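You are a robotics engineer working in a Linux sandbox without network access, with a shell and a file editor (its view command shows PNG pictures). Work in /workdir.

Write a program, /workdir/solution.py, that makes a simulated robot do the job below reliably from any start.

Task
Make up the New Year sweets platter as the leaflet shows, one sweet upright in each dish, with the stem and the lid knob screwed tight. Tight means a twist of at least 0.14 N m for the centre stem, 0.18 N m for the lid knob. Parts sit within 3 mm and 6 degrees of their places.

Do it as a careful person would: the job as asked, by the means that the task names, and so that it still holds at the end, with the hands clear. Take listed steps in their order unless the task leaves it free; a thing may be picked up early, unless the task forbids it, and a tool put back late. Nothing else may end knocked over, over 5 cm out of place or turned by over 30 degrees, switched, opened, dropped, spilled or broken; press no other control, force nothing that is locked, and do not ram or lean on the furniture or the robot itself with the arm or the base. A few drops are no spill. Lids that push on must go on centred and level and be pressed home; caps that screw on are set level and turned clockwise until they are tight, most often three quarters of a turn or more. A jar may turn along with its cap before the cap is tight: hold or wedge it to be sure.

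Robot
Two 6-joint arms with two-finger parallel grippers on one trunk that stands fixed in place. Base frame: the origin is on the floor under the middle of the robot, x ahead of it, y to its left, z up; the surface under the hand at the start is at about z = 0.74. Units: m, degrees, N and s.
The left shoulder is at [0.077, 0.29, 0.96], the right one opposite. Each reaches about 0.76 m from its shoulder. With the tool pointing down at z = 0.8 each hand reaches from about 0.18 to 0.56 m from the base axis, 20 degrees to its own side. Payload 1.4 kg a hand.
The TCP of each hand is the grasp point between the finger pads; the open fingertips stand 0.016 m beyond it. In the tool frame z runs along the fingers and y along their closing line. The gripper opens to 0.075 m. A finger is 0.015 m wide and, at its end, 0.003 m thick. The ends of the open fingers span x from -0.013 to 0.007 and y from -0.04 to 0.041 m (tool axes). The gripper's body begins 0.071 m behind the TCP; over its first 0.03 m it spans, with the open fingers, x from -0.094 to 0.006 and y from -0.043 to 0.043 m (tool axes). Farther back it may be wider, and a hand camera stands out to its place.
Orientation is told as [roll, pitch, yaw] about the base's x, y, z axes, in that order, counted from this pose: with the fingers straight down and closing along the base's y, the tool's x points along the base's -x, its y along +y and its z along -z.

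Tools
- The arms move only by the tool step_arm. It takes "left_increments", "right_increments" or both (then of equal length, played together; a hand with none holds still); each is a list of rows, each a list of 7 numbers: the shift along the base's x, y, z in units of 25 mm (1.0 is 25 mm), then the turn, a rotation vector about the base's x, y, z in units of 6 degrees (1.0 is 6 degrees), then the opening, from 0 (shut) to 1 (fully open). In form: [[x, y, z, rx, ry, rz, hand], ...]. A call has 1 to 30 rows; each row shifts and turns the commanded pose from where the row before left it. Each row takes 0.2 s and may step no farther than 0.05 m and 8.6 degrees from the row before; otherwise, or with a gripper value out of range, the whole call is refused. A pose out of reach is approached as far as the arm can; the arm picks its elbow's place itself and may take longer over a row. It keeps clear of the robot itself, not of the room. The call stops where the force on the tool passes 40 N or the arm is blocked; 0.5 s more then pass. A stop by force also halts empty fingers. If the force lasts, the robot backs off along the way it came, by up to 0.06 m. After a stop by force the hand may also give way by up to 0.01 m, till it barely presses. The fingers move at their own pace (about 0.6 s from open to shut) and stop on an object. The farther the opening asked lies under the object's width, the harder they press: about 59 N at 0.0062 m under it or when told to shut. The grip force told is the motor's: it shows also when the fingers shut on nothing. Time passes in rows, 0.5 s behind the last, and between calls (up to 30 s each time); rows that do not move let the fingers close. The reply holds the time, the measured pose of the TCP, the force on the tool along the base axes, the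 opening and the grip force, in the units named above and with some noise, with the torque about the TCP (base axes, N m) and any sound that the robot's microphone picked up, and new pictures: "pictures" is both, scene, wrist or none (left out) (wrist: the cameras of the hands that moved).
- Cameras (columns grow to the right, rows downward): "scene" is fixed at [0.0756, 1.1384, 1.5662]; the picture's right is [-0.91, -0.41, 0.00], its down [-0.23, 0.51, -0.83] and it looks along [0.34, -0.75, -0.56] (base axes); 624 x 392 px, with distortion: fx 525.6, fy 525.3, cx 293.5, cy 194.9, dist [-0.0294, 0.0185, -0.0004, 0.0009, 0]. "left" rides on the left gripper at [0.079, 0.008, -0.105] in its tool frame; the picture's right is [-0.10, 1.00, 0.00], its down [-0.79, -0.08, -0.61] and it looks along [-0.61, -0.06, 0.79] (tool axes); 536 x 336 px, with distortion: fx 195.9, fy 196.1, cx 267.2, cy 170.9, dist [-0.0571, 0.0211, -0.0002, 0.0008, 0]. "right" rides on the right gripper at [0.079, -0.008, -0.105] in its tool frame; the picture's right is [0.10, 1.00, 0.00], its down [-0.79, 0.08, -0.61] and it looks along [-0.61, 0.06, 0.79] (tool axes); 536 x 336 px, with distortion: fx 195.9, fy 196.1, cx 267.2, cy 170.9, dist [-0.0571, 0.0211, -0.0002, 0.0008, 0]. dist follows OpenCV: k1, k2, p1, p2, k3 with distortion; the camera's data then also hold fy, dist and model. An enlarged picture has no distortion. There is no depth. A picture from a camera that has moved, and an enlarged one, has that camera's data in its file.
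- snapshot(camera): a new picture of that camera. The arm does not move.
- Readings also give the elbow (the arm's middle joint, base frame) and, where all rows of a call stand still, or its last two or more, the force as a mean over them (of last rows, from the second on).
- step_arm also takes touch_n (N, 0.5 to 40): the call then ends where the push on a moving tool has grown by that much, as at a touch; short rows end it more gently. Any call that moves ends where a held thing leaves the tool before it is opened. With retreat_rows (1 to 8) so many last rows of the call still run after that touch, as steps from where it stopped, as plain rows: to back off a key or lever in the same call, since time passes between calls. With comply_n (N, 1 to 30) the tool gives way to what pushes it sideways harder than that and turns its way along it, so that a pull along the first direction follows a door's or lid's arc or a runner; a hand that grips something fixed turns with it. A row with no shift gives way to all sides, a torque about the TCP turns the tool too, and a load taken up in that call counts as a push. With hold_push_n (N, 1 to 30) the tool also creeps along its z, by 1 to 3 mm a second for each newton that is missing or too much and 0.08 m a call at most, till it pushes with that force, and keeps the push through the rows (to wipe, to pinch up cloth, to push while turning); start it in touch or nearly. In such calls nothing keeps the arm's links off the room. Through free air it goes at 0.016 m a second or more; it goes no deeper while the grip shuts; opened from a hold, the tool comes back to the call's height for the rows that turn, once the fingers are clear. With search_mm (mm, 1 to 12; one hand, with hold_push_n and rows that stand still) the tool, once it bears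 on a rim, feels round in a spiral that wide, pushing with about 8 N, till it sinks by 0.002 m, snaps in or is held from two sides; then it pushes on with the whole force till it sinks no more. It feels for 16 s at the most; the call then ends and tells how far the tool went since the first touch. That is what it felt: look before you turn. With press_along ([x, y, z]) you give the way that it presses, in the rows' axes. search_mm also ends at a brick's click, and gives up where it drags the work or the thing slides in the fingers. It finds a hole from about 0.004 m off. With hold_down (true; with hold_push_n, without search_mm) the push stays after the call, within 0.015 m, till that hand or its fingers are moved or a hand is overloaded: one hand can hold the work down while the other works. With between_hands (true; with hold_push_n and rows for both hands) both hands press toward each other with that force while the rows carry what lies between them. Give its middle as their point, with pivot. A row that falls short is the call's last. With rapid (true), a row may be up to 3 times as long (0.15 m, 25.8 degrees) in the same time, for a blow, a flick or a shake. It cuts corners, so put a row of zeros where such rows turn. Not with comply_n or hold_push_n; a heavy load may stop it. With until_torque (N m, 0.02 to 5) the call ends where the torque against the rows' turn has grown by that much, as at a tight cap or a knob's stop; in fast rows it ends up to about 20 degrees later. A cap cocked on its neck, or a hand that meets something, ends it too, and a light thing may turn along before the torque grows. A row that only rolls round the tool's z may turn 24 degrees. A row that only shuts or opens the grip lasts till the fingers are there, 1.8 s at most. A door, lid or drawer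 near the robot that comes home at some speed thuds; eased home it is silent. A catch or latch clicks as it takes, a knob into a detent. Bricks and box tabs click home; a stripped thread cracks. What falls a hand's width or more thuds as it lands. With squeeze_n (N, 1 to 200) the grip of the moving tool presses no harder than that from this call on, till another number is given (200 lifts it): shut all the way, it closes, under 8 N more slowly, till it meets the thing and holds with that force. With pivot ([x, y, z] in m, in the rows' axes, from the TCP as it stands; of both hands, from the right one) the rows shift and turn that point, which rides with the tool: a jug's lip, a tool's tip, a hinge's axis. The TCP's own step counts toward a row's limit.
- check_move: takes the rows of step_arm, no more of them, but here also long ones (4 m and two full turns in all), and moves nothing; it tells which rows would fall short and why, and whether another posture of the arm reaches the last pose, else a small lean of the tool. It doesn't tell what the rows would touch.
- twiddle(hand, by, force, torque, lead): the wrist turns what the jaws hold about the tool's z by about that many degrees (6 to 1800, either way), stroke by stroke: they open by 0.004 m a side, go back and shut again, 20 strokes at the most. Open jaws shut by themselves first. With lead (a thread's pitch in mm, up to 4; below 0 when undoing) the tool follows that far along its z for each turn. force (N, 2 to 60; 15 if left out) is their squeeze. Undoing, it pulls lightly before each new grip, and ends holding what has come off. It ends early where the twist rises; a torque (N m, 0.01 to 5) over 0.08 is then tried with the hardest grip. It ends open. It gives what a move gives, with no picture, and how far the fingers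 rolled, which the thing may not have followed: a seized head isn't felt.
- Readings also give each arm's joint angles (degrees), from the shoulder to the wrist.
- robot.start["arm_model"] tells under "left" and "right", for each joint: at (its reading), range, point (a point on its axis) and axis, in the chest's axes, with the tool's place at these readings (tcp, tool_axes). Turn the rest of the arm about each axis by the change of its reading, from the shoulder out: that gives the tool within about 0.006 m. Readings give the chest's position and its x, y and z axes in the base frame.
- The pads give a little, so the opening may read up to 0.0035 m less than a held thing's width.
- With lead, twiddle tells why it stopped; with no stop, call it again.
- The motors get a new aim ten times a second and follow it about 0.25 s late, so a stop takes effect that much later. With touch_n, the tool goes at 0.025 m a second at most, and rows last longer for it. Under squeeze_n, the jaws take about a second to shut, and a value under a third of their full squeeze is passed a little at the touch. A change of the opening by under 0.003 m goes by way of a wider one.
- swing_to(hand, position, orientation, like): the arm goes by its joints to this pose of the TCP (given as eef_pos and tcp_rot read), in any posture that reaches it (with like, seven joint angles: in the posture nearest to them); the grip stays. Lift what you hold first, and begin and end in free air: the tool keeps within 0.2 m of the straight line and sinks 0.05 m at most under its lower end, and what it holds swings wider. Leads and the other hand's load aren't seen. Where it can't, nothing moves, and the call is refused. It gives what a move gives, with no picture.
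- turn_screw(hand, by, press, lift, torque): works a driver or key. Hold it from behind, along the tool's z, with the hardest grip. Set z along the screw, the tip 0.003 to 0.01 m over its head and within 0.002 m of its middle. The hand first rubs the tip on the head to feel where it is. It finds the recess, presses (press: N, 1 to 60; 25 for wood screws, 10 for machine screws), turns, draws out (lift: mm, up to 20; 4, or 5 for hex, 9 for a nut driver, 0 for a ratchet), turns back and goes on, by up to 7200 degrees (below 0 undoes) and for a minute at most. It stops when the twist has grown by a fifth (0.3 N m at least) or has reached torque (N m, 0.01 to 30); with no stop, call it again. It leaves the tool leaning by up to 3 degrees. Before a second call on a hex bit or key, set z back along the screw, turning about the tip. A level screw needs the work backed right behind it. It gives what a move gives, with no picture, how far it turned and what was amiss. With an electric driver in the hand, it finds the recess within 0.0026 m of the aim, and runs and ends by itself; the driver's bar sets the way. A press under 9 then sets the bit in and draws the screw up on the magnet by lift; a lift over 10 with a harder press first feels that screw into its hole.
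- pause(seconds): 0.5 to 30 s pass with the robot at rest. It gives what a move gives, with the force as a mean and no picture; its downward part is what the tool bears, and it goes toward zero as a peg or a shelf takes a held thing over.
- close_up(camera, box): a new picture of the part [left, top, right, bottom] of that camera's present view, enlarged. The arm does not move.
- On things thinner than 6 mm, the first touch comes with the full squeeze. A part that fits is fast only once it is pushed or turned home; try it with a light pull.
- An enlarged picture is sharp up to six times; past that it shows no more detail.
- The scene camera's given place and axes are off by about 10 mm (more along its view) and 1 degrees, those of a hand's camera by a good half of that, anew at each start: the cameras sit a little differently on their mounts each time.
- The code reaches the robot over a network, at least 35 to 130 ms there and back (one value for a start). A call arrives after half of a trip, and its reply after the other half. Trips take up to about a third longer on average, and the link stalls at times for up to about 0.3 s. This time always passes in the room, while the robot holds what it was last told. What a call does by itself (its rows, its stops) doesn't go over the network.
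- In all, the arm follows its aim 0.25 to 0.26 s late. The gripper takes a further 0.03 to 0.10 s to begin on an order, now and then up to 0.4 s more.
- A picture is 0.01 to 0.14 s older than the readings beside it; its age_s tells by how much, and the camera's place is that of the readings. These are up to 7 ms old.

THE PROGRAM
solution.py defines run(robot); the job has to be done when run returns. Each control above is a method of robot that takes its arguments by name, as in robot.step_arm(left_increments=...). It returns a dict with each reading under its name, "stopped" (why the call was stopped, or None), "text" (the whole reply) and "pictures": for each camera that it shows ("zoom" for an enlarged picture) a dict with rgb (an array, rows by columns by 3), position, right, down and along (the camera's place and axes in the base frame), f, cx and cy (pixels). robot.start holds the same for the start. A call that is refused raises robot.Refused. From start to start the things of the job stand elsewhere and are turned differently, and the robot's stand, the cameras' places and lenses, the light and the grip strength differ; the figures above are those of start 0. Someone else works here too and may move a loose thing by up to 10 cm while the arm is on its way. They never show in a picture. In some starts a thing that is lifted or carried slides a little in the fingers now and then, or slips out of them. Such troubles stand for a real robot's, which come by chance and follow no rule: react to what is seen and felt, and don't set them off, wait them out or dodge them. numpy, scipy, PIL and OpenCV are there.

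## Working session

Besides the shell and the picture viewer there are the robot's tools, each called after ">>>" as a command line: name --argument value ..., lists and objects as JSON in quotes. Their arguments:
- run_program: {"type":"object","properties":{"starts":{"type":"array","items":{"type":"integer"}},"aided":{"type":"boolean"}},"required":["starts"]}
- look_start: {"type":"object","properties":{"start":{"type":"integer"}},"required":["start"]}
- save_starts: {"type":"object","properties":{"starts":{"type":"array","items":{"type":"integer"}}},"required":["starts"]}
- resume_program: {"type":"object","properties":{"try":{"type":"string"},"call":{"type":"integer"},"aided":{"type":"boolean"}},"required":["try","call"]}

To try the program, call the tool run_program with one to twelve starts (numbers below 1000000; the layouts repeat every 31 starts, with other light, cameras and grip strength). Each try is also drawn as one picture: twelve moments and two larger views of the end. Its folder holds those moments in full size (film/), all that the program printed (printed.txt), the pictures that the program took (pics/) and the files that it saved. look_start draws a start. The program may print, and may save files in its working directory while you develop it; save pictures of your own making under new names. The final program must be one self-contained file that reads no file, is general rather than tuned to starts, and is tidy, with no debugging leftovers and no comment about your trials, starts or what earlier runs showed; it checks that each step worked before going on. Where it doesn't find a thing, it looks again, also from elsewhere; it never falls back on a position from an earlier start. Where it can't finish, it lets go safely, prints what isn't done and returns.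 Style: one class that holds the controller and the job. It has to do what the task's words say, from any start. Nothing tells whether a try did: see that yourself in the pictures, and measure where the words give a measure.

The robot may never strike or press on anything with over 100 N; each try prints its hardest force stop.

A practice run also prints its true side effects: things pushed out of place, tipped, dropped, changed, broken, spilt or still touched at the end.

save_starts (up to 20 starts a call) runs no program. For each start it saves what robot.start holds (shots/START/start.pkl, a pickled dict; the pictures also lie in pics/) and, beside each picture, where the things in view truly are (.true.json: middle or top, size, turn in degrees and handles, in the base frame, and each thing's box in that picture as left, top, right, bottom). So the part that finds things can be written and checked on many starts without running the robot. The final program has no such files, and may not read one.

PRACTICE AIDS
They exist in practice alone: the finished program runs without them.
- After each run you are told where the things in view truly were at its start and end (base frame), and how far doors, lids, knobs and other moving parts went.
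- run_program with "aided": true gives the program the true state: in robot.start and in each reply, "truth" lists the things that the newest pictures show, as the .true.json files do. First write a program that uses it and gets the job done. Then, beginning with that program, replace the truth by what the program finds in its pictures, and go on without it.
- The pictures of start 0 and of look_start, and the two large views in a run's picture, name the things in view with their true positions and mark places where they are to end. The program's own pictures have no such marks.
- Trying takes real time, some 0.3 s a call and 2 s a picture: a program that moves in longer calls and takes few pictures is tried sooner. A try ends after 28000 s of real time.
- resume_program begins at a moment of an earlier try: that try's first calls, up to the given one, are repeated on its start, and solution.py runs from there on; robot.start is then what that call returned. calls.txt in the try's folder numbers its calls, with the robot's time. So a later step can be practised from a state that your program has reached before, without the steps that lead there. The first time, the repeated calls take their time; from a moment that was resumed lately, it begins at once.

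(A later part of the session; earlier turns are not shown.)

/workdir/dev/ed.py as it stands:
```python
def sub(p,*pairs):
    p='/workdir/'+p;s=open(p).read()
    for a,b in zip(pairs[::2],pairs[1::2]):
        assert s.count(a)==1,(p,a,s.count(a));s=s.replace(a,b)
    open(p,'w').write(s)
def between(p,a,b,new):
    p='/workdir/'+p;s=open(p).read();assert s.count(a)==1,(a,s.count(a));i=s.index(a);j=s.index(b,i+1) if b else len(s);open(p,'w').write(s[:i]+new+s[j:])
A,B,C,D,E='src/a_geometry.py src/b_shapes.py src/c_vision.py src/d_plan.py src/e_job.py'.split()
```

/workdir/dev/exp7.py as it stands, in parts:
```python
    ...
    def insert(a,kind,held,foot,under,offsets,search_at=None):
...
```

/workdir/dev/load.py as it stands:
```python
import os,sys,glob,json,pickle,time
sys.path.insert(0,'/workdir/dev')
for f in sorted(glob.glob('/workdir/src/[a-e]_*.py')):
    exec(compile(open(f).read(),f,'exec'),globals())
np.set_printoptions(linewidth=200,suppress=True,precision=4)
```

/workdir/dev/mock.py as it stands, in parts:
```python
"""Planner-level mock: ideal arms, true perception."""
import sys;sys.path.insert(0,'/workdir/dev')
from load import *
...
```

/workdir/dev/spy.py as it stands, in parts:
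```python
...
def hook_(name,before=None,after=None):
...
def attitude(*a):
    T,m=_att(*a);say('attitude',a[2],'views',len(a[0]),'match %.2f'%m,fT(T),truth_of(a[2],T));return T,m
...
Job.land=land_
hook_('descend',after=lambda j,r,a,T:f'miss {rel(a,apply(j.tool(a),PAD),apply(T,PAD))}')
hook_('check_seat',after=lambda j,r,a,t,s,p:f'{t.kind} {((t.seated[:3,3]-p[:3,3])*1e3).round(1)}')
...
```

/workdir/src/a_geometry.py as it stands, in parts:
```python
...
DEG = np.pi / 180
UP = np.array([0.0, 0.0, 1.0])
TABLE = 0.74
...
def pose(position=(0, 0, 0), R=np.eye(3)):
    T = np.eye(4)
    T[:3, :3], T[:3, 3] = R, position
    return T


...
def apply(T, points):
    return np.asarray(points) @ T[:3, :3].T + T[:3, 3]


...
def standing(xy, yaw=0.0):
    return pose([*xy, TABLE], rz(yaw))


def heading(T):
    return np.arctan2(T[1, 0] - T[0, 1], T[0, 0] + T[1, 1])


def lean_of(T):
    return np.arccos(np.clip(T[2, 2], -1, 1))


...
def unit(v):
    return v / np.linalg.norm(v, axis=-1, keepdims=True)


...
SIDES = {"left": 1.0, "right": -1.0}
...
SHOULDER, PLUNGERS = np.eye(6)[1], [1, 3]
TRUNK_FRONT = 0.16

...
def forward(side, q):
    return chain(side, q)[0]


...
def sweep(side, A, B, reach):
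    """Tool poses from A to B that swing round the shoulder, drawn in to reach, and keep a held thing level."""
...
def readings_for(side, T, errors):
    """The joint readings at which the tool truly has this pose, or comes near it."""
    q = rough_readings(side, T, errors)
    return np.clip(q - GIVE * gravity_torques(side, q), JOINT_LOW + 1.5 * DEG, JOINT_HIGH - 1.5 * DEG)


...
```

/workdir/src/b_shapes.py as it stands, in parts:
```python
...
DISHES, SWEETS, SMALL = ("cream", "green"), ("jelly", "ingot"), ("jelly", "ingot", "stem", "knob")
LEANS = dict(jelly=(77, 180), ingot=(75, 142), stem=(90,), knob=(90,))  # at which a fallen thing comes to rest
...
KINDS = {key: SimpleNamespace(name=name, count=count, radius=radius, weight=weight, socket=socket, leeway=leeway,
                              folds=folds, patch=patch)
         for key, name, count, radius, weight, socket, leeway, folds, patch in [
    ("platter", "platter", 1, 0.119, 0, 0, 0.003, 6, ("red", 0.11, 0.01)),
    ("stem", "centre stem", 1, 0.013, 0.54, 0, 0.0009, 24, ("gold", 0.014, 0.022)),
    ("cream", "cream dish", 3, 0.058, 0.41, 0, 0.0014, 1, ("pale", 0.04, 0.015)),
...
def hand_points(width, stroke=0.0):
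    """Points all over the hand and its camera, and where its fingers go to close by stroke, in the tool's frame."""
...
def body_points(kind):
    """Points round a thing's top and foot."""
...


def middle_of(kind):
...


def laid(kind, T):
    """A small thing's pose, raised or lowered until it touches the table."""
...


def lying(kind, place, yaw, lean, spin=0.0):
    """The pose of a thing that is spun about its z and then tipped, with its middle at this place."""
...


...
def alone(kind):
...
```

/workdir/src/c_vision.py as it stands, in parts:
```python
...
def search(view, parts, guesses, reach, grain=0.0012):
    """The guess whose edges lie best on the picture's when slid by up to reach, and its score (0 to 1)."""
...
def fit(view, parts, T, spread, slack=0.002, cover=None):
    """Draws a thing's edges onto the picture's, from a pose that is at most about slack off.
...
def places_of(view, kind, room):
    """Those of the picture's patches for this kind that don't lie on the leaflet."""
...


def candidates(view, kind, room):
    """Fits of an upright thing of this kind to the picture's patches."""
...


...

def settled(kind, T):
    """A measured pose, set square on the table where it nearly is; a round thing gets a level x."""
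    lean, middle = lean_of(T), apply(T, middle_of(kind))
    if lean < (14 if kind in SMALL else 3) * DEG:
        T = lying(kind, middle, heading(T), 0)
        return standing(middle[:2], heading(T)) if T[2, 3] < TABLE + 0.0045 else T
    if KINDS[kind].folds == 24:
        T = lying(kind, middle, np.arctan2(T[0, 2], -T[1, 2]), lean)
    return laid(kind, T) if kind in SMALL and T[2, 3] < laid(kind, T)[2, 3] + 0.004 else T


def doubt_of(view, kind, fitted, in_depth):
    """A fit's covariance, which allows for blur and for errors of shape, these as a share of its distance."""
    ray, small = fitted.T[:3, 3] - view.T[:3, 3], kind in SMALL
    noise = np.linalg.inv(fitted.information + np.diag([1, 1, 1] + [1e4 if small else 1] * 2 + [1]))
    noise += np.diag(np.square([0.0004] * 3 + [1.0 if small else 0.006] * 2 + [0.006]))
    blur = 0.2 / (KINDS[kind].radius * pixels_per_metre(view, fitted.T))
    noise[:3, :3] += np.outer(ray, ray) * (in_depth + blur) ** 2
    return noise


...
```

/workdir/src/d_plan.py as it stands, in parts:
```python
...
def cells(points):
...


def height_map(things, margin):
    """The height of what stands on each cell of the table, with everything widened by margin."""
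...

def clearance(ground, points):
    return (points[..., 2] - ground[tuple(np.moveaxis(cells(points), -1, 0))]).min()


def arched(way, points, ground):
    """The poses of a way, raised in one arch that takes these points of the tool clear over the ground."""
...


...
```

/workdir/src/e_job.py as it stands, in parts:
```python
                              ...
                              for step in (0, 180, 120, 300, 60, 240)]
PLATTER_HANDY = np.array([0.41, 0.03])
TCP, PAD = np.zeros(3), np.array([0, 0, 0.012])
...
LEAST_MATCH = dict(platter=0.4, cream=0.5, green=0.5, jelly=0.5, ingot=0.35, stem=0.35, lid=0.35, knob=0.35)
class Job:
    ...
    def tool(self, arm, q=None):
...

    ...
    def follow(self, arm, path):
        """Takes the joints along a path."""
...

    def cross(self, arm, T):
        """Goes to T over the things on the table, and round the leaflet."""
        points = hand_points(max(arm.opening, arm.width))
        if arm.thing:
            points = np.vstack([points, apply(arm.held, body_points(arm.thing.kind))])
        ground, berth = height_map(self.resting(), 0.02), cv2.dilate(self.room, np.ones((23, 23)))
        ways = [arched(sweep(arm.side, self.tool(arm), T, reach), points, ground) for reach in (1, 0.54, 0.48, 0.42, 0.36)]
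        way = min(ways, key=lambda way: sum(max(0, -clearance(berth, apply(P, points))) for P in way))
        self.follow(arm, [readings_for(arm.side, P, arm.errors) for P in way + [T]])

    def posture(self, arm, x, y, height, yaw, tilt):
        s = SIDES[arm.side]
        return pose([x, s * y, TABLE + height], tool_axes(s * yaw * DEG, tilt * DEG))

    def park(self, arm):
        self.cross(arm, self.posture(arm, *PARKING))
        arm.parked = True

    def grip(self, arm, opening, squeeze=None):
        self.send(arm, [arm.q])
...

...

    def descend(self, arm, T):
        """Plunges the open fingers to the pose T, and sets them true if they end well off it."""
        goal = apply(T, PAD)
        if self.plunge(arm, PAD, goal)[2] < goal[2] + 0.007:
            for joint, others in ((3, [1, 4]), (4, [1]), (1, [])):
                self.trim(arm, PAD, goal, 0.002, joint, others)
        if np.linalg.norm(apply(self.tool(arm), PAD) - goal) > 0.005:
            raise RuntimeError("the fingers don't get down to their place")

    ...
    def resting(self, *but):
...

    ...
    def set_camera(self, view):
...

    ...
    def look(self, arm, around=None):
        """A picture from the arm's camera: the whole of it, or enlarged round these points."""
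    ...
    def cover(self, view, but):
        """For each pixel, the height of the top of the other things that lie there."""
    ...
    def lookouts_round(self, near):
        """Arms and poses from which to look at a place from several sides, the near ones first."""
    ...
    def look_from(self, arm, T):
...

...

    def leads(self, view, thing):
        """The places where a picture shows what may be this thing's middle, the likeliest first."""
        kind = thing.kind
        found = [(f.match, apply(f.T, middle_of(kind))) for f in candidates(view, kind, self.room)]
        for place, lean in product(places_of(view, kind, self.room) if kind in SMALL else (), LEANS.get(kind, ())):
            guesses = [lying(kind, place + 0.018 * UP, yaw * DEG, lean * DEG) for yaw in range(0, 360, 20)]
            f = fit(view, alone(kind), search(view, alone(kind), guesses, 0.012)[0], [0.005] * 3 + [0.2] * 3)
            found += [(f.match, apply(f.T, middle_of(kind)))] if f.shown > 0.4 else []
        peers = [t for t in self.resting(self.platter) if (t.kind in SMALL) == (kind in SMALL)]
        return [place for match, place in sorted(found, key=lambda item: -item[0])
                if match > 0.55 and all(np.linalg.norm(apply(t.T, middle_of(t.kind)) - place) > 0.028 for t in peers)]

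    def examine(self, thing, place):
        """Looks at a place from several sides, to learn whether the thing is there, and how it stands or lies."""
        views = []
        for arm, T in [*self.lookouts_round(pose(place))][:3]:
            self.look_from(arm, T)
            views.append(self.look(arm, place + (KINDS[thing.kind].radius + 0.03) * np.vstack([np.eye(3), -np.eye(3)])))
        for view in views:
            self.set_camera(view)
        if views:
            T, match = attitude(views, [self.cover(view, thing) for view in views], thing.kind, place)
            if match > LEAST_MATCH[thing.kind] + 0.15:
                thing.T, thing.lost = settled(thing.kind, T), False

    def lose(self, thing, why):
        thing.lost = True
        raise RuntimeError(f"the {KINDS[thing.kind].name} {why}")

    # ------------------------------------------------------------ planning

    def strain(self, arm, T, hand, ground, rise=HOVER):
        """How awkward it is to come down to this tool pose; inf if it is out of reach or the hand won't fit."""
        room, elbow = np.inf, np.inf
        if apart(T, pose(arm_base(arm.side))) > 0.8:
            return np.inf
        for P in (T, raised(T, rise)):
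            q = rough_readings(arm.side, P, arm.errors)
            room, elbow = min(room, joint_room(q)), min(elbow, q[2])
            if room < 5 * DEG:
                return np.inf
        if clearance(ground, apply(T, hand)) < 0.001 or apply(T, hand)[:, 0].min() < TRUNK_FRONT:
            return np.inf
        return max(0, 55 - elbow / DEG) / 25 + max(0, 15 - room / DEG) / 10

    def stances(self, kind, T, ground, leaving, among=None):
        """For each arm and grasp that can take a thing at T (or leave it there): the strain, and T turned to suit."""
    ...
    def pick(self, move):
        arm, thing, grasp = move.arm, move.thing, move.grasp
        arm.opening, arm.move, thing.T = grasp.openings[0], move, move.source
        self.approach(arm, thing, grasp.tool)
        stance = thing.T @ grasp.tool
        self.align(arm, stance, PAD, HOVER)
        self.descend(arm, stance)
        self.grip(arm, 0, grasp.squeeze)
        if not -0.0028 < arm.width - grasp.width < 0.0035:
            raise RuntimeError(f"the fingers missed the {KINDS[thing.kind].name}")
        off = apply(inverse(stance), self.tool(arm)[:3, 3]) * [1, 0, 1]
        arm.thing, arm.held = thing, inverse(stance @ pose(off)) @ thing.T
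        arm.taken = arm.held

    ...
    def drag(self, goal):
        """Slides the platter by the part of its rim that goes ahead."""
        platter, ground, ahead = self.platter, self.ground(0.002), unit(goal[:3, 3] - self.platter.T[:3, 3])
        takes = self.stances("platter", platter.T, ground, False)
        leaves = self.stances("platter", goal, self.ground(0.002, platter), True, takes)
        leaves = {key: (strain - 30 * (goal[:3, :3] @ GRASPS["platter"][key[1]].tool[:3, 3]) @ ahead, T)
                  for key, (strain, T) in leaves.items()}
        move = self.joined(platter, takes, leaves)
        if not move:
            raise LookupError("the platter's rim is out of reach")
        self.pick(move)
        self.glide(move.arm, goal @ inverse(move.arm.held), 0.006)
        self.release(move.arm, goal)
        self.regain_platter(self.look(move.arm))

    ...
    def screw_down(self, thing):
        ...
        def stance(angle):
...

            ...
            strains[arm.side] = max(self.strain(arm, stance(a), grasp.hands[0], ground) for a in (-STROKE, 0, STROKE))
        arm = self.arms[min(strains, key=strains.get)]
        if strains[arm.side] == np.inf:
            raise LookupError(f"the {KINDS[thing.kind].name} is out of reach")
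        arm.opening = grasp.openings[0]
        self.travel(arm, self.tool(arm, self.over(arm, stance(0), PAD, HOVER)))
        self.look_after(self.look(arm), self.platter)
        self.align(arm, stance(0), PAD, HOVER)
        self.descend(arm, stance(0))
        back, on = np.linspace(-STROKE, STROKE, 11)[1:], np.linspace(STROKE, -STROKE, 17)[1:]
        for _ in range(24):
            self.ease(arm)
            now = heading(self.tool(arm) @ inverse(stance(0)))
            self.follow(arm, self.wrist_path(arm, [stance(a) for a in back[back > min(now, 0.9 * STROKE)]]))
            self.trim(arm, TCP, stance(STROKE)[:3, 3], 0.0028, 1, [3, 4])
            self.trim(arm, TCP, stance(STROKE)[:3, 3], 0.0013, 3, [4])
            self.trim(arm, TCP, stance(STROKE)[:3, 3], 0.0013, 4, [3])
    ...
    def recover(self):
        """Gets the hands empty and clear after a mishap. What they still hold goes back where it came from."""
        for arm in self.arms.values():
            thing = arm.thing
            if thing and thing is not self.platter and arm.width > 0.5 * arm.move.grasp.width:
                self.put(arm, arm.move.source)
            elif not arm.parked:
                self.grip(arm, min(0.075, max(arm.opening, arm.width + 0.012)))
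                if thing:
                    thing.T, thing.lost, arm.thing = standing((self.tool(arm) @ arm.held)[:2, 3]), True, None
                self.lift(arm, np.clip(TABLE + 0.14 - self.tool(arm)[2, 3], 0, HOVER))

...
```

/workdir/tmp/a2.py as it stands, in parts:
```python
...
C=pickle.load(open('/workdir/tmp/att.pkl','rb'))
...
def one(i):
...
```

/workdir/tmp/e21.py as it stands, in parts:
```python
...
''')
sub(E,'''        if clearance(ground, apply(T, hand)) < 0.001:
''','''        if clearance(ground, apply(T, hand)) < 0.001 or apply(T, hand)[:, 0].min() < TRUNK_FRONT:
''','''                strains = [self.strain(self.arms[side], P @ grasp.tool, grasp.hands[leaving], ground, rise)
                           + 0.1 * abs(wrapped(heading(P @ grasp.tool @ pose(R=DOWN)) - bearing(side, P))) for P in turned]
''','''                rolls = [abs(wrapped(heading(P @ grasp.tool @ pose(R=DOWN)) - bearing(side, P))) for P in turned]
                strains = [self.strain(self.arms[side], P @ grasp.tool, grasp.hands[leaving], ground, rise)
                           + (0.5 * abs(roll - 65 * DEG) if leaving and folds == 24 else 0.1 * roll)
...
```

```bash
cd /workdir; cat tmp/a2.out; cat > tmp/ed13.py <<'E'
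import sys;sys.path.insert(0,'/workdir/dev')
from ed import *
between(E,'    def cross(self, arm, T):','    def posture(','''    def cross(self, arm, T):
        """Goes to T over the things on the table, drawn in as far as the leaflet and the arm's reach demand."""
        points = hand_points(max(arm.opening, arm.width))
        if arm.thing:
            points = np.vstack([points, apply(arm.held, body_points(arm.thing.kind))])
        ground, berth = height_map(self.resting(), 0.02), cv2.dilate(self.room, np.ones((23, 23)))

        def fault(P):
            wanted, got = apply(P, points), apply(self.tool(arm, readings_for(arm.side, P, arm.errors)), points)
            return max(0, -clearance(berth, wanted)) + max(0, np.abs(got - wanted).max() - 0.006)

        ways = (arched(sweep(arm.side, self.tool(arm), T, reach), points, ground) for reach in REACHES)
        way = min(ways, key=lambda way: sum(map(fault, way)))
        path = [readings_for(arm.side, P, arm.errors) for P in way + [T]]
        self.follow(arm, path)
        if np.abs(arm.q - path[-1]).max() > 15 * DEG:
            raise RuntimeError(f"the {arm.side} arm doesn't get to its place")

''')
sub(E,'''PLATTER_HANDY =''','''REACHES = (1, 0.54, 0.5, 0.46, 0.42, 0.36)
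PLATTER_HANDY =''',
'''        if clearance(ground, apply(T, hand)) < 0.001 or apply(T, hand)[:, 0].min() < TRUNK_FRONT:
            return np.inf
''','''        if clearance(ground, apply(T, hand)) < 0.001:
            return np.inf
        x, y, z = apply(forward(arm.side, q), hand).T
        if x.min() < TRUNK_FRONT or ((x < 0.43) & (SIDES[arm.side] * y < -0.21) & (z > TABLE + 0.14)).any():
            return np.inf
''',
'''"""How awkward it is to come down to this tool pose; inf if it is out of reach or the hand won't fit."""''',
'''"""How awkward it is to come down to this tool pose; inf if it is out of reach, or if the hand would meet
        the ground, the trunk or the parked other hand."""''',
'''        platter, ground, ahead = self.platter, self.ground(0.002), unit(goal[:3, 3] - self.platter.T[:3, 3])
        takes = self.stances("platter", platter.T, ground, False)
        leaves = self.stances("platter", goal, self.ground(0.002, platter), True, takes)''',
'''        platter, ground = self.platter, self.ground(0.002, self.platter)
        takes, ahead = self.stances("platter", platter.T, ground, False), unit(goal[:3, 3] - platter.T[:3, 3])
        leaves = self.stances("platter", goal, ground, True, takes)''')
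sub(A,'TRUNK_FRONT = 0.16','TRUNK_FRONT = 0.167')
E
python3 tmp/ed13.py; cat dev/mock.py
```

```text
"""Planner-level mock: ideal arms, true perception."""
import sys;sys.path.insert(0,'/workdir/dev')
from load import *
import load
from scipy.spatial.transform import Rotation as Rot
exec(open('/workdir/dev/spy.py').read(),vars(load));from load import *
def layout(st):
    tr=json.load(open(glob.glob(f'/workdir/shots/{st}/pics/*scene.true.json')[0]))['things']
    for f in glob.glob(f'/workdir/shots/{st}/pics/*t.true.json')+glob.glob(f'/workdir/shots/{st+31}/pics/*.true.json'):
        tr+=[t for t in json.load(open(f))['things'] if not any(u['name']==t['name'] and np.allclose(u['centre'],t['centre'],atol=.01) for u in tr)]
    return [(KIND[t['name']][0],standing(t['centre'][:2],(t['yaw']+KIND[t['name']][1])*DEG)) for t in tr if t['name'] in KIND]
class Robot:
    class Refused(Exception): pass
    def __init__(s,st):
        s.start=pickle.load(open(f'/workdir/shots/{st}/start.pkl','rb'));s.T={h:read_pose(s.start,h) for h in SIDES};s.w={h:.075 for h in SIDES};s.t=0;s.turn=0;s.q={h:joints_at(h,s.T[h]) for h in SIDES}
    def reply(s,stop=None):
        r=dict(s.start,time=round(s.t,1),stopped=stop,text='')
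        for h in SIDES:
            q=s.q[h];T=forward(h,q)
            r[h+'_eef_pos']=T[:3,3].round(4);r[h+'_tcp_rot']=Rot.from_matrix(T[:3,:3]@DOWN).as_euler('xyz',degrees=True).round(1);r[h+'_joint angles']=np.insert(q/DEG,2,0).round(1);r[h+'_grip_width']=s.w[h];r[h+'_ft_torque']=[0,0,.5]
        return r
    def step_arm(s,**k):
        stop=None
        for h in SIDES:
            assert len(k.get(h+'_increments',[0]))in range(1,31)
            for row in k.get(h+'_increments',[]):
                assert np.linalg.norm(row[:3])<=2 and np.linalg.norm(row[3:6])<=8.6/6 and 0<=row[6]<=1,row
                s.T[h]=on_grid(moved(s.T[h],np.r_[np.array(row[:3])*.025,np.array(row[3:6])*6*DEG]));s.t+=.2
                a=DEV.job.arms[h];c=joints_at(h,s.T[h]);c=c+SAG-pushing(h,c,UP*(KINDS[a.thing.kind].weight if a.thing else 0));l=friction_lag(h,c);s.q[h]=np.clip(s.q[h],c-l,c+l)
                s.w[h]=row[6]*.075 or (SCREW_GRASPS[s.screw].width if s.screw else a.move.grasp.width if a.move else 0)
        if 'until_torque' in k:
            s.turn+=1;stop='torque' if s.turn>3 else None
        json.dumps(k);s.t+=.6;return s.reply(stop)
    screw=None
    def swing_to(s,hand,position,orientation,like):
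        s.T[hand]=pose(position,Rot.from_euler('xyz',orientation,degrees=True).as_matrix()@DOWN);s.t+=.9;return s.reply()
LEAF={0:-.015,3:-.01,12:-.015,17:.015,11:.015}
def main(st,verbose):
    L=layout(st);r=Robot(st);DEV.spy=Spy(r);DEV.out=sys.stdout if verbose else open(f'/workdir/tmp/mock{st}.txt','w');ev=[]
    class J(Job):
        def look(s,arm,around=None): return SimpleNamespace(arm=arm,tool=s.tool(arm))
        def check_fingers(s,arm): pass
        def leaflet_in(s,views): return standing(s.platter.T[:2,3]+[.155,LEAF.get(st,0)])
        def refresh(s,view,reach=0): return {t.number for t in s.things}
        def measure(s,view,thing,T,*a): return SimpleNamespace(T=T)
        def check_hold(s,arm): pass
        def find(s,thing): thing.lost=False
        def regain_platter(s,view): s.platter.lost=False
        def make_out(s,views):
            for k,T in L:
                t=next(t for t in s.things if t.kind==k and t.lost);t.T,t.lost=T,False
            for t in s.things:
                if t.lost: ev.append('MISSING '+t.kind)
            s.things=[t for t in s.things if not t.lost]
        def advance(s,kind): return True if not any(t.kind==kind for t in s.things) else Job.advance(s,kind)
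        def carry(s,m): ev.append(f'{m.thing.kind[:2]}{m.arm.side[0].upper()}{"" if m.seat else "*"}{m.strain:.1f}');Job.carry(s,m)
        def hook(s,t): ev.append('HOOK');Job.hook(s,t)
        def drag(s,g): ev.append(f'drag{s.platter.T[:2,3].round(2)}{g[:2,3].round(2)}');Job.drag(s,g)
        def screw_down(s,t): r.screw=t.kind;r.turn=0;Job.screw_down(s,t);r.screw=None
    DEV.max_time=1e9;DEV.mishaps=0
    t0=time.time();DEV.job=J(DEV.spy);DEV.job.work();print(st,' '.join(ev),'| calls',DEV.spy.n,'sim',round(r.t),'cpu',round(time.time()-t0),flush=True)
if __name__=='__main__':
    for st in [a for a in sys.argv[1:] if a!='v']: main(int(st),'v' in sys.argv)
```

```bash
cd /workdir; sleep 120; cat tmp/a2.out; ps aux | grep a2.py | head -3
```

```text
(no output)
```

```bash
cd /workdir; cat > tmp/ed14.py <<'E'
import sys;sys.path.insert(0,'/workdir/dev')
from ed import *
between(C,'def settled(','def doubt_of(','''def settled(kind, T, bare):
    """A measured pose, set square where it nearly is, and onto the table where that is bare or near."""
    lean, middle = lean_of(T), apply(T, middle_of(kind))
    if lean < (14 if kind in SMALL else 3) * DEG:
        T = lying(kind, middle, heading(T), 0)
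        return standing(middle[:2], heading(T)) if bare or T[2, 3] < TABLE + 0.0045 else T
    if KINDS[kind].folds == 24:
        T = lying(kind, middle, np.arctan2(T[0, 2], -T[1, 2]), lean)
    return laid(kind, T) if kind in SMALL and (bare or T[2, 3] < laid(kind, T)[2, 3] + 0.004) else T


''')
between(E,'    def leads(self, view, thing):','    def lose(','''    def leads(self, view, thing):
        """The places where a picture or its last pose suggest this thing's middle, the likeliest first."""
        kind = thing.kind
        fits = candidates(view, kind, self.room)
        for place, lean in product(places_of(view, kind, self.room) if kind in SMALL else (), LEANS.get(kind, ())):
            guesses = [lying(kind, place + 0.018 * UP, yaw * DEG, lean * DEG) for yaw in range(0, 360, 20)]
            fits.append(fit(view, alone(kind), search(view, alone(kind), guesses, 0.012)[0], [0.005] * 3 + [0.2] * 3))
        found = [(f.match, apply(f.T, middle_of(kind))) for f in fits if f.shown > 0.4 and f.match > 0.55]
        if thing.T is not None:
            last = apply(thing.T, middle_of(kind))
            found = [(0.6, last), *((match - 1.5 * np.linalg.norm(place - last), place) for match, place in found)]
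        return [place for _, place in sorted(found, key=lambda item: -item[0]) if self.vacant(place, kind, 0.028)]

    def vacant(self, place, kind, berth):
        """Whether a place is this far from the middle of each known thing of about the size of this kind."""
        return all(np.linalg.norm(apply(t.T, middle_of(t.kind)) - place) > berth
                   for t in self.resting(self.platter) if (t.kind in SMALL) == (kind in SMALL))

    def examine(self, thing, place):
        """Looks at a place from several sides, to learn whether the thing is there, and how it stands or lies."""
        kind, views = thing.kind, []
        for arm, T in [*self.lookouts_round(pose(place))][:3]:
            self.look_from(arm, T)
            views.append(self.look(arm, place + (KINDS[kind].radius + 0.03) * np.vstack([np.eye(3), -np.eye(3)])))
        for view in views:
            self.set_camera(view)
        if views:
            T, match = attitude(views, [self.cover(view, thing) for view in views], kind, place)
            bare = heights(height_map(self.resting(), 0), apply(T, body_points(kind))).max() < TABLE + 0.001
            rest = settled(kind, T, bare)
            if (match > LEAST_MATCH[kind] + 0.15 and abs(rest[2, 3] - T[2, 3]) < 0.02
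                    and self.vacant(apply(T, middle_of(kind)), kind, 0.018)):
                thing.T, thing.lost = rest, False

''')
sub(D,'''def clearance(ground, points):
    return (points[..., 2] - ground[tuple(np.moveaxis(cells(points), -1, 0))]).min()
''','''def heights(ground, points):
    return ground[tuple(cells(points).T)]


def clearance(ground, points):
    return (points[:, 2] - heights(ground, points)).min()
''')
sub(E,'''                    thing.T, thing.lost, arm.thing = standing((self.tool(arm) @ arm.held)[:2, 3]), True, None
''','''                    place = (self.tool(arm) @ arm.held)[:3, 3]
                    level = heights(height_map(self.resting(), 0.005), place)
                    thing.T, thing.lost, arm.thing = pose([*place[:2], level]), True, None
''',
'''        self.descend(arm, stance)
        self.grip(arm, 0, grasp.squeeze)
        if not -0.0028 < arm.width - grasp.width < 0.0035:
            raise RuntimeError(f"the fingers missed the {KINDS[thing.kind].name}")
''','''        self.descend(arm, stance, thing)
        self.grip(arm, 0, grasp.squeeze)
        if not -0.0028 < arm.width - grasp.width < 0.0035:
            self.lose(thing, "is not between the fingers")
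''',
'''    def descend(self, arm, T):
        """Plunges the open fingers to the pose T, and sets them true if they end well off it."""''',
'''    def descend(self, arm, T, thing):
        """Plunges the open fingers to the pose T round a thing, and sets them true if they end well off it."""''',
'''            raise RuntimeError("the fingers don't get down to their place")''','''            self.lose(thing, "doesn't let the fingers down")''',
'self.descend(arm, stance(0))','self.descend(arm, stance(0), self.platter)')
sub('dev/spy.py',"hook_('descend',after=lambda j,r,a,T:","hook_('descend',after=lambda j,r,a,T,t:")
E
python3 tmp/ed14.py; sleep 100; cat tmp/a2.out
```

```text
jelly right [0.66, 0.67, 0.68, 0.74, 0.75, 0.77, 0.77, 0.78, 0.78, 0.79, 0.8, 0.83, 0.84, 0.84, 0.87, 0.87, 0.87, 0.88, 0.88, 0.89, 0.89, 0.9, 0.9, 0.9, 0.92, 0.93, 0.93, 0.95, 0.96, 0.96, 0.97] | wrong [0.39, 0.8] | false [0.17]
ingot right [0.62, 0.63, 0.63, 0.71, 0.77, 0.81, 0.83, 0.84, 0.85, 0.88, 0.89, 0.9, 0.91, 0.91, 0.91, 0.93, 0.94, 0.94, 0.95, 0.95, 0.96, 0.96, 0.97, 0.98] | wrong [0.22] | false [0.19, 0.38, 0.39, 0.41, 0.42, 0.48, 0.56, 0.62, 0.68, 0.71]
1 start0 136 jelly m 0.66 e [ 1. -1. -2.] lean 75/78 z0.726  8s
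58 start17 950 ingot m 0.22 e [-38. -29. 174.] lean 73/0 z0.74 WRONG 10s
108 start8 224 jelly m 0.39 e [ 9. -2.  3.] lean 152/0 z0.74 WRONG 7s
110 start8 623 jelly m 0.80 e [ 9. -2.  1.] lean 0/0 z0.74 WRONG 4s

real	4m57.737s
user	6m48.115s
sys	0m0.705s
```

```bash
cd /workdir; cat > tmp/a4.py <<'E'
import sys;sys.path.insert(0,'/workdir/tmp')
from a2 import *
def f(i): return one(i)
if __name__=='__main__':
    I=[i for i,c in enumerate(C) if c['truth'] is None and c['kind'] in('ingot','knob') and float(c['line'].split()[7])>.3]+[1,68,106,108]
    with mp.Pool(2) as p: R=p.map(f,I,1)
    pickle.dump({r[0]:r[4] for r in R},open('/workdir/tmp/att_out.pkl','wb'))
    for i,m,ok,s,T in R:
        c=C[i];print(s,'nearest known %.0f'%(1e3*min([np.linalg.norm(apply(P,middle_of(k))-apply(T,middle_of(c['kind']))) for k,P in c['others'] if k in SMALL] or [9])),'z %.0f lean %.0f'%((T[2,3]-TABLE)*1e3,lean_of(T)/DEG))
    print(*[r[0] for r in R if r[1]>.5 or r[2] is not None],file=open('/workdir/tmp/idx','w'))
E
python3 tmp/a4.py && python3 tmp/a3.py $(cat tmp/idx)
```

```text
24 start1 1162 knob FALSE m 0.14 nearest known 25 z 24 lean 31
25 start1 1199 knob FALSE m 0.39 nearest known 45 z 1 lean 39
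29 start10 705 knob FALSE m 0.56 nearest known 68 z 50 lean 15
39 start12 983 knob FALSE m 0.24 nearest known 42 z 40 lean 0
56 start17 867 ingot FALSE m 0.48 nearest known 23 z 36 lean 138
57 start17 926 ingot FALSE m 0.39 nearest known 71 z 12 lean 80
61 start17 1845 knob FALSE m 0.00 nearest known 341 z -1 lean 0
83 start3 642 ingot FALSE m 0.38 nearest known 15 z 35 lean 49
84 start3 654 ingot FALSE m 0.68 nearest known 7 z 17 lean 20
85 start3 666 ingot FALSE m 0.62 nearest known 5 z 19 lean 26
86 start3 679 ingot FALSE m 0.41 nearest known 25 z 15 lean 0
113 start8 1124 knob FALSE m 0.35 nearest known 70 z -4 lean 0
115 start8 1153 knob FALSE m 0.56 nearest known 11 z 23 lean 82
121 start9 668 ingot FALSE m 0.56 nearest known 7 z 18 lean 35
123 start9 772 ingot FALSE m 0.71 nearest known 5 z 17 lean 23
1 start0 136 jelly m 0.66 e [ 1. -1. -2.] lean 75/78 z0.726  4s nearest known 438 z 12 lean 75
68 start18 824 jelly m 0.67 e [ 0. -1.  1.] lean 74/78 z0.736  8s nearest known 65 z 25 lean 74
106 start8 146 jelly m 0.74 e [-2. -1.  1.] lean 78/77 z0.724  5s nearest known 274 z 16 lean 78
108 start8 224 jelly m 0.39 e [ 9. -2.  3.] lean 152/0 z0.74 WRONG 4s nearest known 62 z 33 lean 152
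```

View /workdir/tmp/v.png

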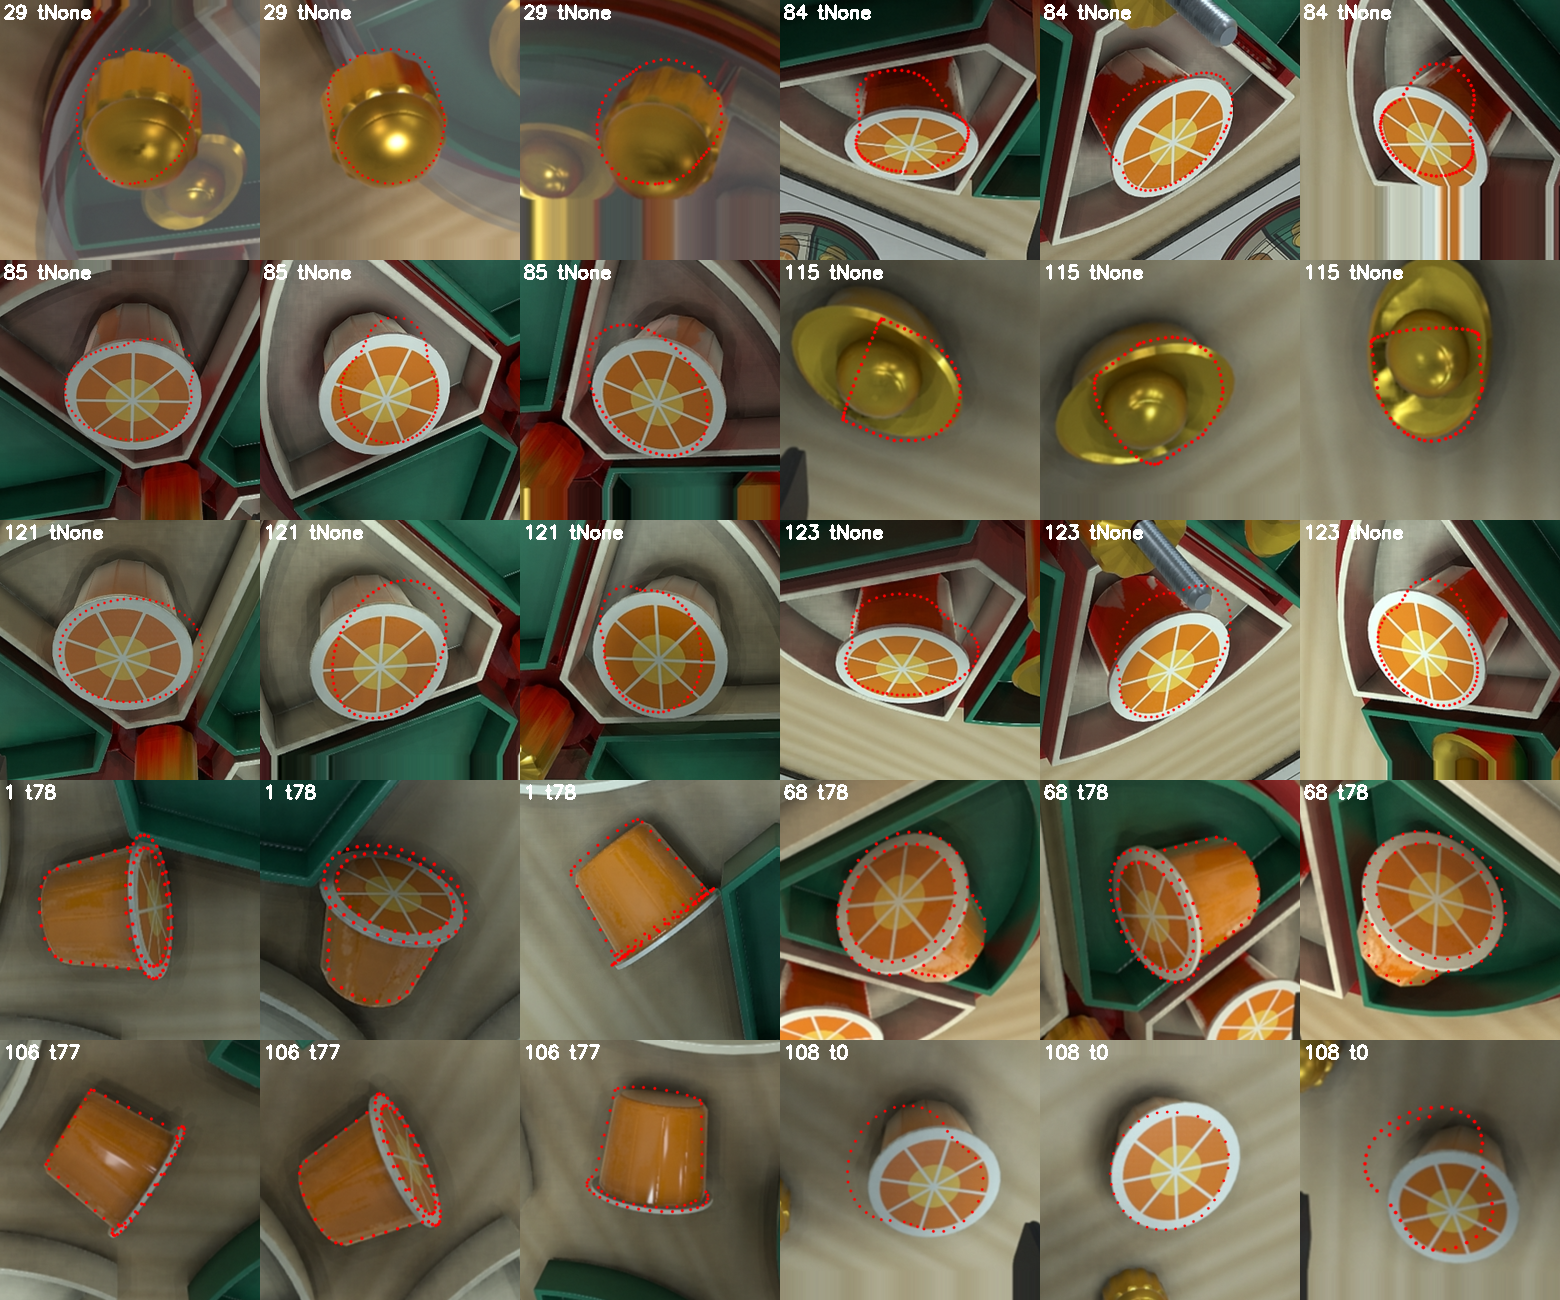

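```bash
cd /workdir; python3 - <<'E'
import sys;sys.path.insert(0,'/workdir/dev')
from ed import *
sub(E,'''            if (match > LEAST_MATCH[kind] + 0.15 and abs''','''            if (match > (0.65 if kind in DISHES else 0.5) and abs''')
E
export OMP_NUM_THREADS=1 OPENBLAS_NUM_THREADS=1
(python3 dev/mock.py 0 1 2 3 4 5 6 7 8 9 > tmp/m1.out 2>&1 &  python3 dev/mock.py 10 11 12 13 14 15 16 17 18 19 > tmp/m2.out 2>&1; wait); cat tmp/m1.out tmp/m2.out | grep -v "is made up" | cut -c1-300
```

```text
Still running in the background as job /tmp/bash_jobs.1000/597acbbe7b33 (pid 10695).
```

```bash
cat /tmp/bash_jobs.1000/597acbbe7b33/stdout
```

```text
0 jeL*0.1 jeR*0.1 drag[0.55 0.02][0.43 0.03] stR*0.6 stR0.2 crL0.6 crL0.3 crL*0.8 crL0.1 grL0.0 grL0.9 grL*2.6 grL*1.9 grR0.2 jeL0.3 jeL0.3 jeR0.1 inR0.1 inR0.1 inR*0.4 inL0.2 liR*0.6 liR0.3 knR0.2 | calls 498 sim 1096 cpu 72
1 jeL*0.0 jeR*0.1 inR*0.2 drag[ 0.56 -0.04][ 0.41 -0.03] stR0.1 crL1.0 crL2.1 crL*3.2 crL0.5 grL0.7 grL0.1 grL*0.8 grR0.7 jeR0.2 jeR0.3 jeL0.6 inR0.4 inR0.2 inR*0.4 inR0.1 liR*0.7 liR0.1 knR0.1 | calls 482 sim 1055 cpu 69
2 jeR*0.1 inL*0.1 drag[0.5  0.12][0.41 0.04] stR0.0 crL0.6 crL0.3 crL0.6 grL0.8 grL0.1 grL*2.0 grL1.3 jeL0.2 jeL0.3 jeR0.2 inL0.2 inR0.2 inR*0.4 inR0.0 liR*0.7 liR0.2 knR0.1 | calls 455 sim 1001 cpu 48
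3 drag[ 0.45 -0.03][0.42 0.02] stR*0.6 stR0.1 crL0.5 crL0.3 crL0.2 grL0.2 grL3.6 grL0.3 jeL0.4 jeR0.5 jeR0.2 inL0.1 inR0.2 inR1.2 liR0.2 knR0.2 | calls 396 sim 871 cpu 39
4 stR*0.2 jeR*0.1 inL*0.2 drag[0.6  0.01][ 0.47 -0.02] stR0.7 crL0.2 crL0.6 crL*2.2 crL1.1 grL0.3 grL*0.9 grL0.2 HOOK grL*2.1 grR*1.9 grR0.8 jeR2.4 jeL0.0 jeR0.1 inL0.1 inR0.2 inR0.3 liR*0.9 liR0.3 knR0.2 | calls 503 sim 1092 cpu 77
5 jeL*0.1 drag[0.5  0.07][0.41 0.04] stR1.6 crL0.7 crL0.3 crL0.2 grL0.2 grL1.1 grL*2.0 grL1.1 jeL0.2 jeL0.2 jeR0.1 inL0.1 inR0.2 inR1.6 liR0.2 knR0.2 | calls 409 sim 891 cpu 45
6 jeL*0.1 inR*0.1 drag[0.5  0.01][0.41 0.03] stR0.1 crL0.5 crL0.5 HOOK crL*1.2 crL0.2 grL0.1 grL0.2 grL*1.4 grR0.2 jeL0.3 jeL0.1 jeR0.1 inR0.2 inR0.2 inR*0.4 inL0.1 liR0.2 knR0.2 | calls 462 sim 1014 cpu 50
7 jeR*0.1 inL*0.2 knR*0.1 drag[0.5  0.07][0.41 0.03] stR*0.4 stL0.0 crL1.1 crL0.3 crL0.2 grL0.2 grL0.3 grL*2.1 grL1.2 jeL0.2 jeR0.2 jeR0.2 inL0.2 inR0.2 inR0.1 liR0.2 knR0.3 | calls 455 sim 999 cpu 46
8 jeL*0.0 jeR*0.1 inR*0.1 drag[0.56 0.06][0.43 0.03] stR*0.8 stR0.2 crL0.5 crL0.3 crL*0.5 crL0.1 grL0.6 grL0.2 grL*2.9 grR*1.2 grR0.0 jeL0.3 jeL0.3 jeR0.1 inR0.2 inR0.2 inR*0.7 inL0.2 liR0.7 knR0.2 | calls 495 sim 1082 cpu 68
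9 jeL*0.0 jeR*0.1 inR*0.1 drag[ 0.5  -0.04][0.4 0. ] stR0.3 crL0.5 crL0.4 crL0.5 grL0.2 grL0.1 grL*2.3 grR1.0 jeR0.2 jeL0.2 jeR0.1 inR0.9 inR0.1 inR0.2 liR0.1 knR0.0 | calls 441 sim 959 cpu 66
10 jeL*0.1 drag[0.5  0.02][0.41 0.03] stR0.2 crL0.6 crL0.3 crL0.6 grL0.2 grL0.2 grL*1.7 grR0.8 jeL0.3 jeR0.2 jeR0.0 inL0.1 inR0.1 inR0.1 liR0.2 knR0.2 | calls 414 sim 901 cpu 45
11 inL*0.2 drag[0.5  0.01][0.41 0.02] stR*1.4 stR0.1 crL1.1 crL0.3 crL0.7 grL0.2 grL0.2 grL2.6 jeL0.2 jeR0.5 jeR0.1 inL0.4 inR0.1 inR0.3 liR0.2 knR0.1 | calls 409 sim 908 cpu 46
12 jeL*0.1 jeR*0.1 drag[0.48 0.02][0.41 0.03] stR0.1 crL0.4 crL0.3 crL0.7 grL0.9 grL0.2 grL*2.9 grL1.9 jeL0.2 jeR0.6 jeR0.1 inR0.2 inR0.1 inR*0.3 inL0.1 liR0.2 knR0.2 | calls 435 sim 960 cpu 61
13 jeR*0.1 jeR*0.0 knR*0.2 drag[0.5  0.11][0.41 0.03] stR*0.5 stR0.1 crL0.5 crL0.2 HOOK crL*1.7 crL0.2 grL0.9 grL0.1 grL*2.2 grL1.3 jeL0.2 jeL0.3 jeR0.3 inL0.1 inR0.2 inR0.2 liR0.2 knR0.2 | calls 467 sim 1035 cpu 62
14 jeL*0.1 inR*0.1 drag[ 0.56 -0.04][ 0.42 -0.01] stR*2.1 stR0.1 crL0.3 crL0.5 HOOK crL*1.9 crL0.8 grL0.1 grL0.2 grL*3.3 grL1.6 jeR0.4 jeL0.2 jeR0.0 inR1.1 inR0.2 inR0.1 liR0.2 knR0.1 | calls 461 sim 1030 cpu 71
15 jeR*0.1 inL*0.1 drag[0.56 0.12][0.44 0.04] stR0.2 crL0.6 crL0.4 crL*1.0 crL0.2 grL0.3 grL0.1 HOOK grL*2.2 grL1.1 jeL0.3 jeL0.1 jeR0.2 inL0.2 inR0.2 inR*0.5 inR0.1 liR1.4 knR0.3 | calls 458 sim 1007 cpu 64
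16 stR*0.0 jeL*0.1 jeL*0.1 inR*0.1 drag[0.46 0.16][0.41 0.03] stR0.3 crL0.8 crL0.3 crL0.2 grL0.2 grL0.2 grL*2.5 grL1.4 jeL0.2 jeL0.1 jeR0.1 inL0.3 inR0.3 inR0.3 liR0.2 knR0.3 | calls 458 sim 1015 cpu 66
17 jeR*0.1 inR*0.2 drag[0.54 0.09][0.42 0.04] stR*0.7 stR0.2 crL0.5 crL0.3 crL*1.1 crL0.2 grL1.5 grL0.2 HOOK grL*2.1 grL1.0 jeL0.3 jeL0.2 jeR*0.6 jeR0.1 inR0.1 inR0.2 inR*0.5 inL0.2 liR0.3 knR0.2 | calls 486 sim 1061 cpu 63
18 jeL*0.1 inR*0.2 drag[0.6  0.02][0.46 0.03] stR*0.7 stR0.3 crL0.8 crL0.3 crL*1.1 crL0.2 grL0.1 grL*0.7 grL0.1 grL1.2 jeL1.0 jeR0.7 jeR0.1 inR0.1 inR0.2 inR*0.4 inL0.2 liR1.1 knR0.5 | calls 465 sim 1006 cpu 60
19 jeR*0.1 drag[0.54 0.01][0.44 0.03] stR0.2 crL2.6 crL0.3 crL*1.0 crL0.2 grL0.7 grL0.8 grL*2.4 grL1.2 jeL0.5 jeR0.6 jeR*0.4 jeR0.1 inR0.2 inR0.2 inR*0.5 inL0.2 liR*1.0 liR0.4 knR0.3 | calls 465 sim 1007 cpu 73
```

```bash
cd /workdir; awk 'length>120{print FILENAME":"FNR": "$0}' src/*.py; grep -n "pixels=\|\.found\|\.agree\|\.normals\|\.weights" dev/*.py tmp/s1.py | head
```

```text
src/b_shapes.py:132:     ribs = [(np.array([[0, 0, RIB_TOP], [RIM_BORE, 0, RIB_TOP]]) @ rz(a).T, 0.003) for a in np.arange(30, 360, 60) * DEG]
src/b_shapes.py:133:     return dict(platter=[(ring(PLATTER_RADIUS, FLOOR), 0), (ring(0.115, RIM_TOP), 0.008), (ring(0.003, 0.024), 0), *ribs],
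src/c_vision.py:77:     small = cv2.GaussianBlur(cv2.resize(view.image, None, fx=scale, fy=scale, interpolation=cv2.INTER_AREA), (0, 0), 0.8)
src/c_vision.py:83:         for (u, v), (nx, ny), colour in zip(np.int32(np.round((pixels + 0.5) * scale - 0.5)) + span, np.float32(normals), map(tuple, colours)):
src/c_vision.py:110:         rise = np.gradient(np.einsum("nsk,nk->ns", profiles, colours), pitch, axis=1) / (profiles.mean((1, 2)) + 20)[:, None]
src/c_vision.py:115:         places = offsets[1:-1] + pitch * np.clip((before - after) / np.minimum(2 * (before + after) - 4 * here, -1e-9), -0.5, 0.5)
src/c_vision.py:123:                 weights = np.minimum(1, strength / 0.04) ** 2 / (1 + ((found - J @ step) / (0.4 * window)) ** 2) / (0.5 * window) ** 2
src/c_vision.py:129:                            pixels=pixels[shown], found=(pixels + normals * found[:, None])[shown], agree=agree[shown], normals=normals[shown], weights=weights[shown])
src/c_vision.py:263:     noise = doubt_of(view, thing.kind, fitted, 0.032 if thing.kind in SMALL else 0.012 if thing.kind == "lid" else 0.002)
src/c_vision.py:265:     return SimpleNamespace(view=view, thing=thing, T=inverse(view.T) @ fitted.T, weight=axes.T @ np.linalg.inv(noise) @ axes)
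src/e_job.py:29:                 opening=0.075, width=0.075, twist=0.0, thing=None, held=None, taken=None, misjudged=None, move=None, parked=False,
src/e_job.py:227:         self.trim(arm, point, goal, 0.4 * kind.leeway, 5 if kind.folds == 24 and abs(arm.q[5]) > 35 * DEG else 3, [1, 4])
src/e_job.py:332:                 J = np.hstack([sensitivity(arm.side, s.view.bent, arm.errors, arm.mount, s.thing.T[:3, 3]), -np.eye(6)[:, [0, 1, 5]]])
src/e_job.py:415:             if missing and votes[k] > 0.25 and all(apart(f.T, t.T) > 0.02 + 0.5 * (KINDS[kind].radius + KINDS[t.kind].radius)
src/e_job.py:429:                 information, pull = information + f.information[:2, :2], pull + f.information[:2, :2] @ (f.T - guess)[:2, 3]
src/e_job.py:453:         tried, everywhere = [], [(arm, self.posture(arm, *lookout)) for arm in self.arms.values() for lookout in LOOKOUTS]
src/e_job.py:542:             among = [(side, k) for side in self.arms for k, grasp in enumerate(GRASPS[kind]) if grasp.tumbling == fallen]
src/e_job.py:548:                 ways.append((self.strain(self.arms[side], tools[k], grasp.hands[leaving], ground, rise) + 2 * abs(tools[k, 2, 1])
src/e_job.py:569:             if (bare[tuple(cells(xy))] > radius + 0.015 and cv2.pointPolygonTest(self.table, tuple(xy), True) > 0.6 * radius
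src/e_job.py:636:             rise, lean = (0.0005, 0.02) if thing.kind in SWEETS else (0.001, 0.04) if thing.kind in SMALL else (0.004, 0.1)
src/e_job.py:637:             fitted = self.measure(view, thing, thing.T, [0.004, 0.004, rise, lean, lean, yaw_spread(thing.kind, thing.T)], 0.012)
src/e_job.py:746:         take = self.stances(kind, thing.T, self.ground(0.003, thing), False) or self.stances(kind, thing.T, self.ground(0, thing), False)
src/e_job.py:760:         for arm, tilt, roll, back, aside in product(self.arms.values(), range(20, 56, 5), (0, 70, -70, 90, -90, 105, -105),
src/e_job.py:771:         pull = pulls[max(pulls, key=lambda turn: min(0.06, distance_to_track(others, here, here + 0.7 * pulls[turn][:2]).min())
src/e_job.py:846:             return pose(apply(self.platter.T, thing.seated[:3, 3]), rz(bearing(arm.side, self.platter.T) + angle)) @ grasp.tool
dev/lib.py:23:    for f in fits: dots(im,f.pixels[f.agree],(0,255,255),k);dots(im,f.pixels[~f.agree],(255,0,255),k)
dev/shapefit.py:13:            _,px,n,_=edges_in(v,kind,T);j=cKDTree(np.c_[px,n*8]).query(np.c_[f.pixels,f.normals*8])[1]
dev/shapefit.py:14:            return ((px[j]-f.found)*n[j]).sum(1)
dev/shapefit.py:24:            w=ok*(np.abs(R0[i])<5*sc)*(f.weights>1e-3*f.weights.max())/(1+(R0[i]/sc)**2)/sc**2;Jf=np.c_[J,Gm];H=Jf.T@(Jf*w[:,None]);g=-Jf.T@(w*R0[i])
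dev/vis.py:18:    for f in fits: dots(im,f.pixels[f.agree],(0,255,255),k,o);dots(im,f.pixels[~f.agree],(255,0,255),k,o)
```

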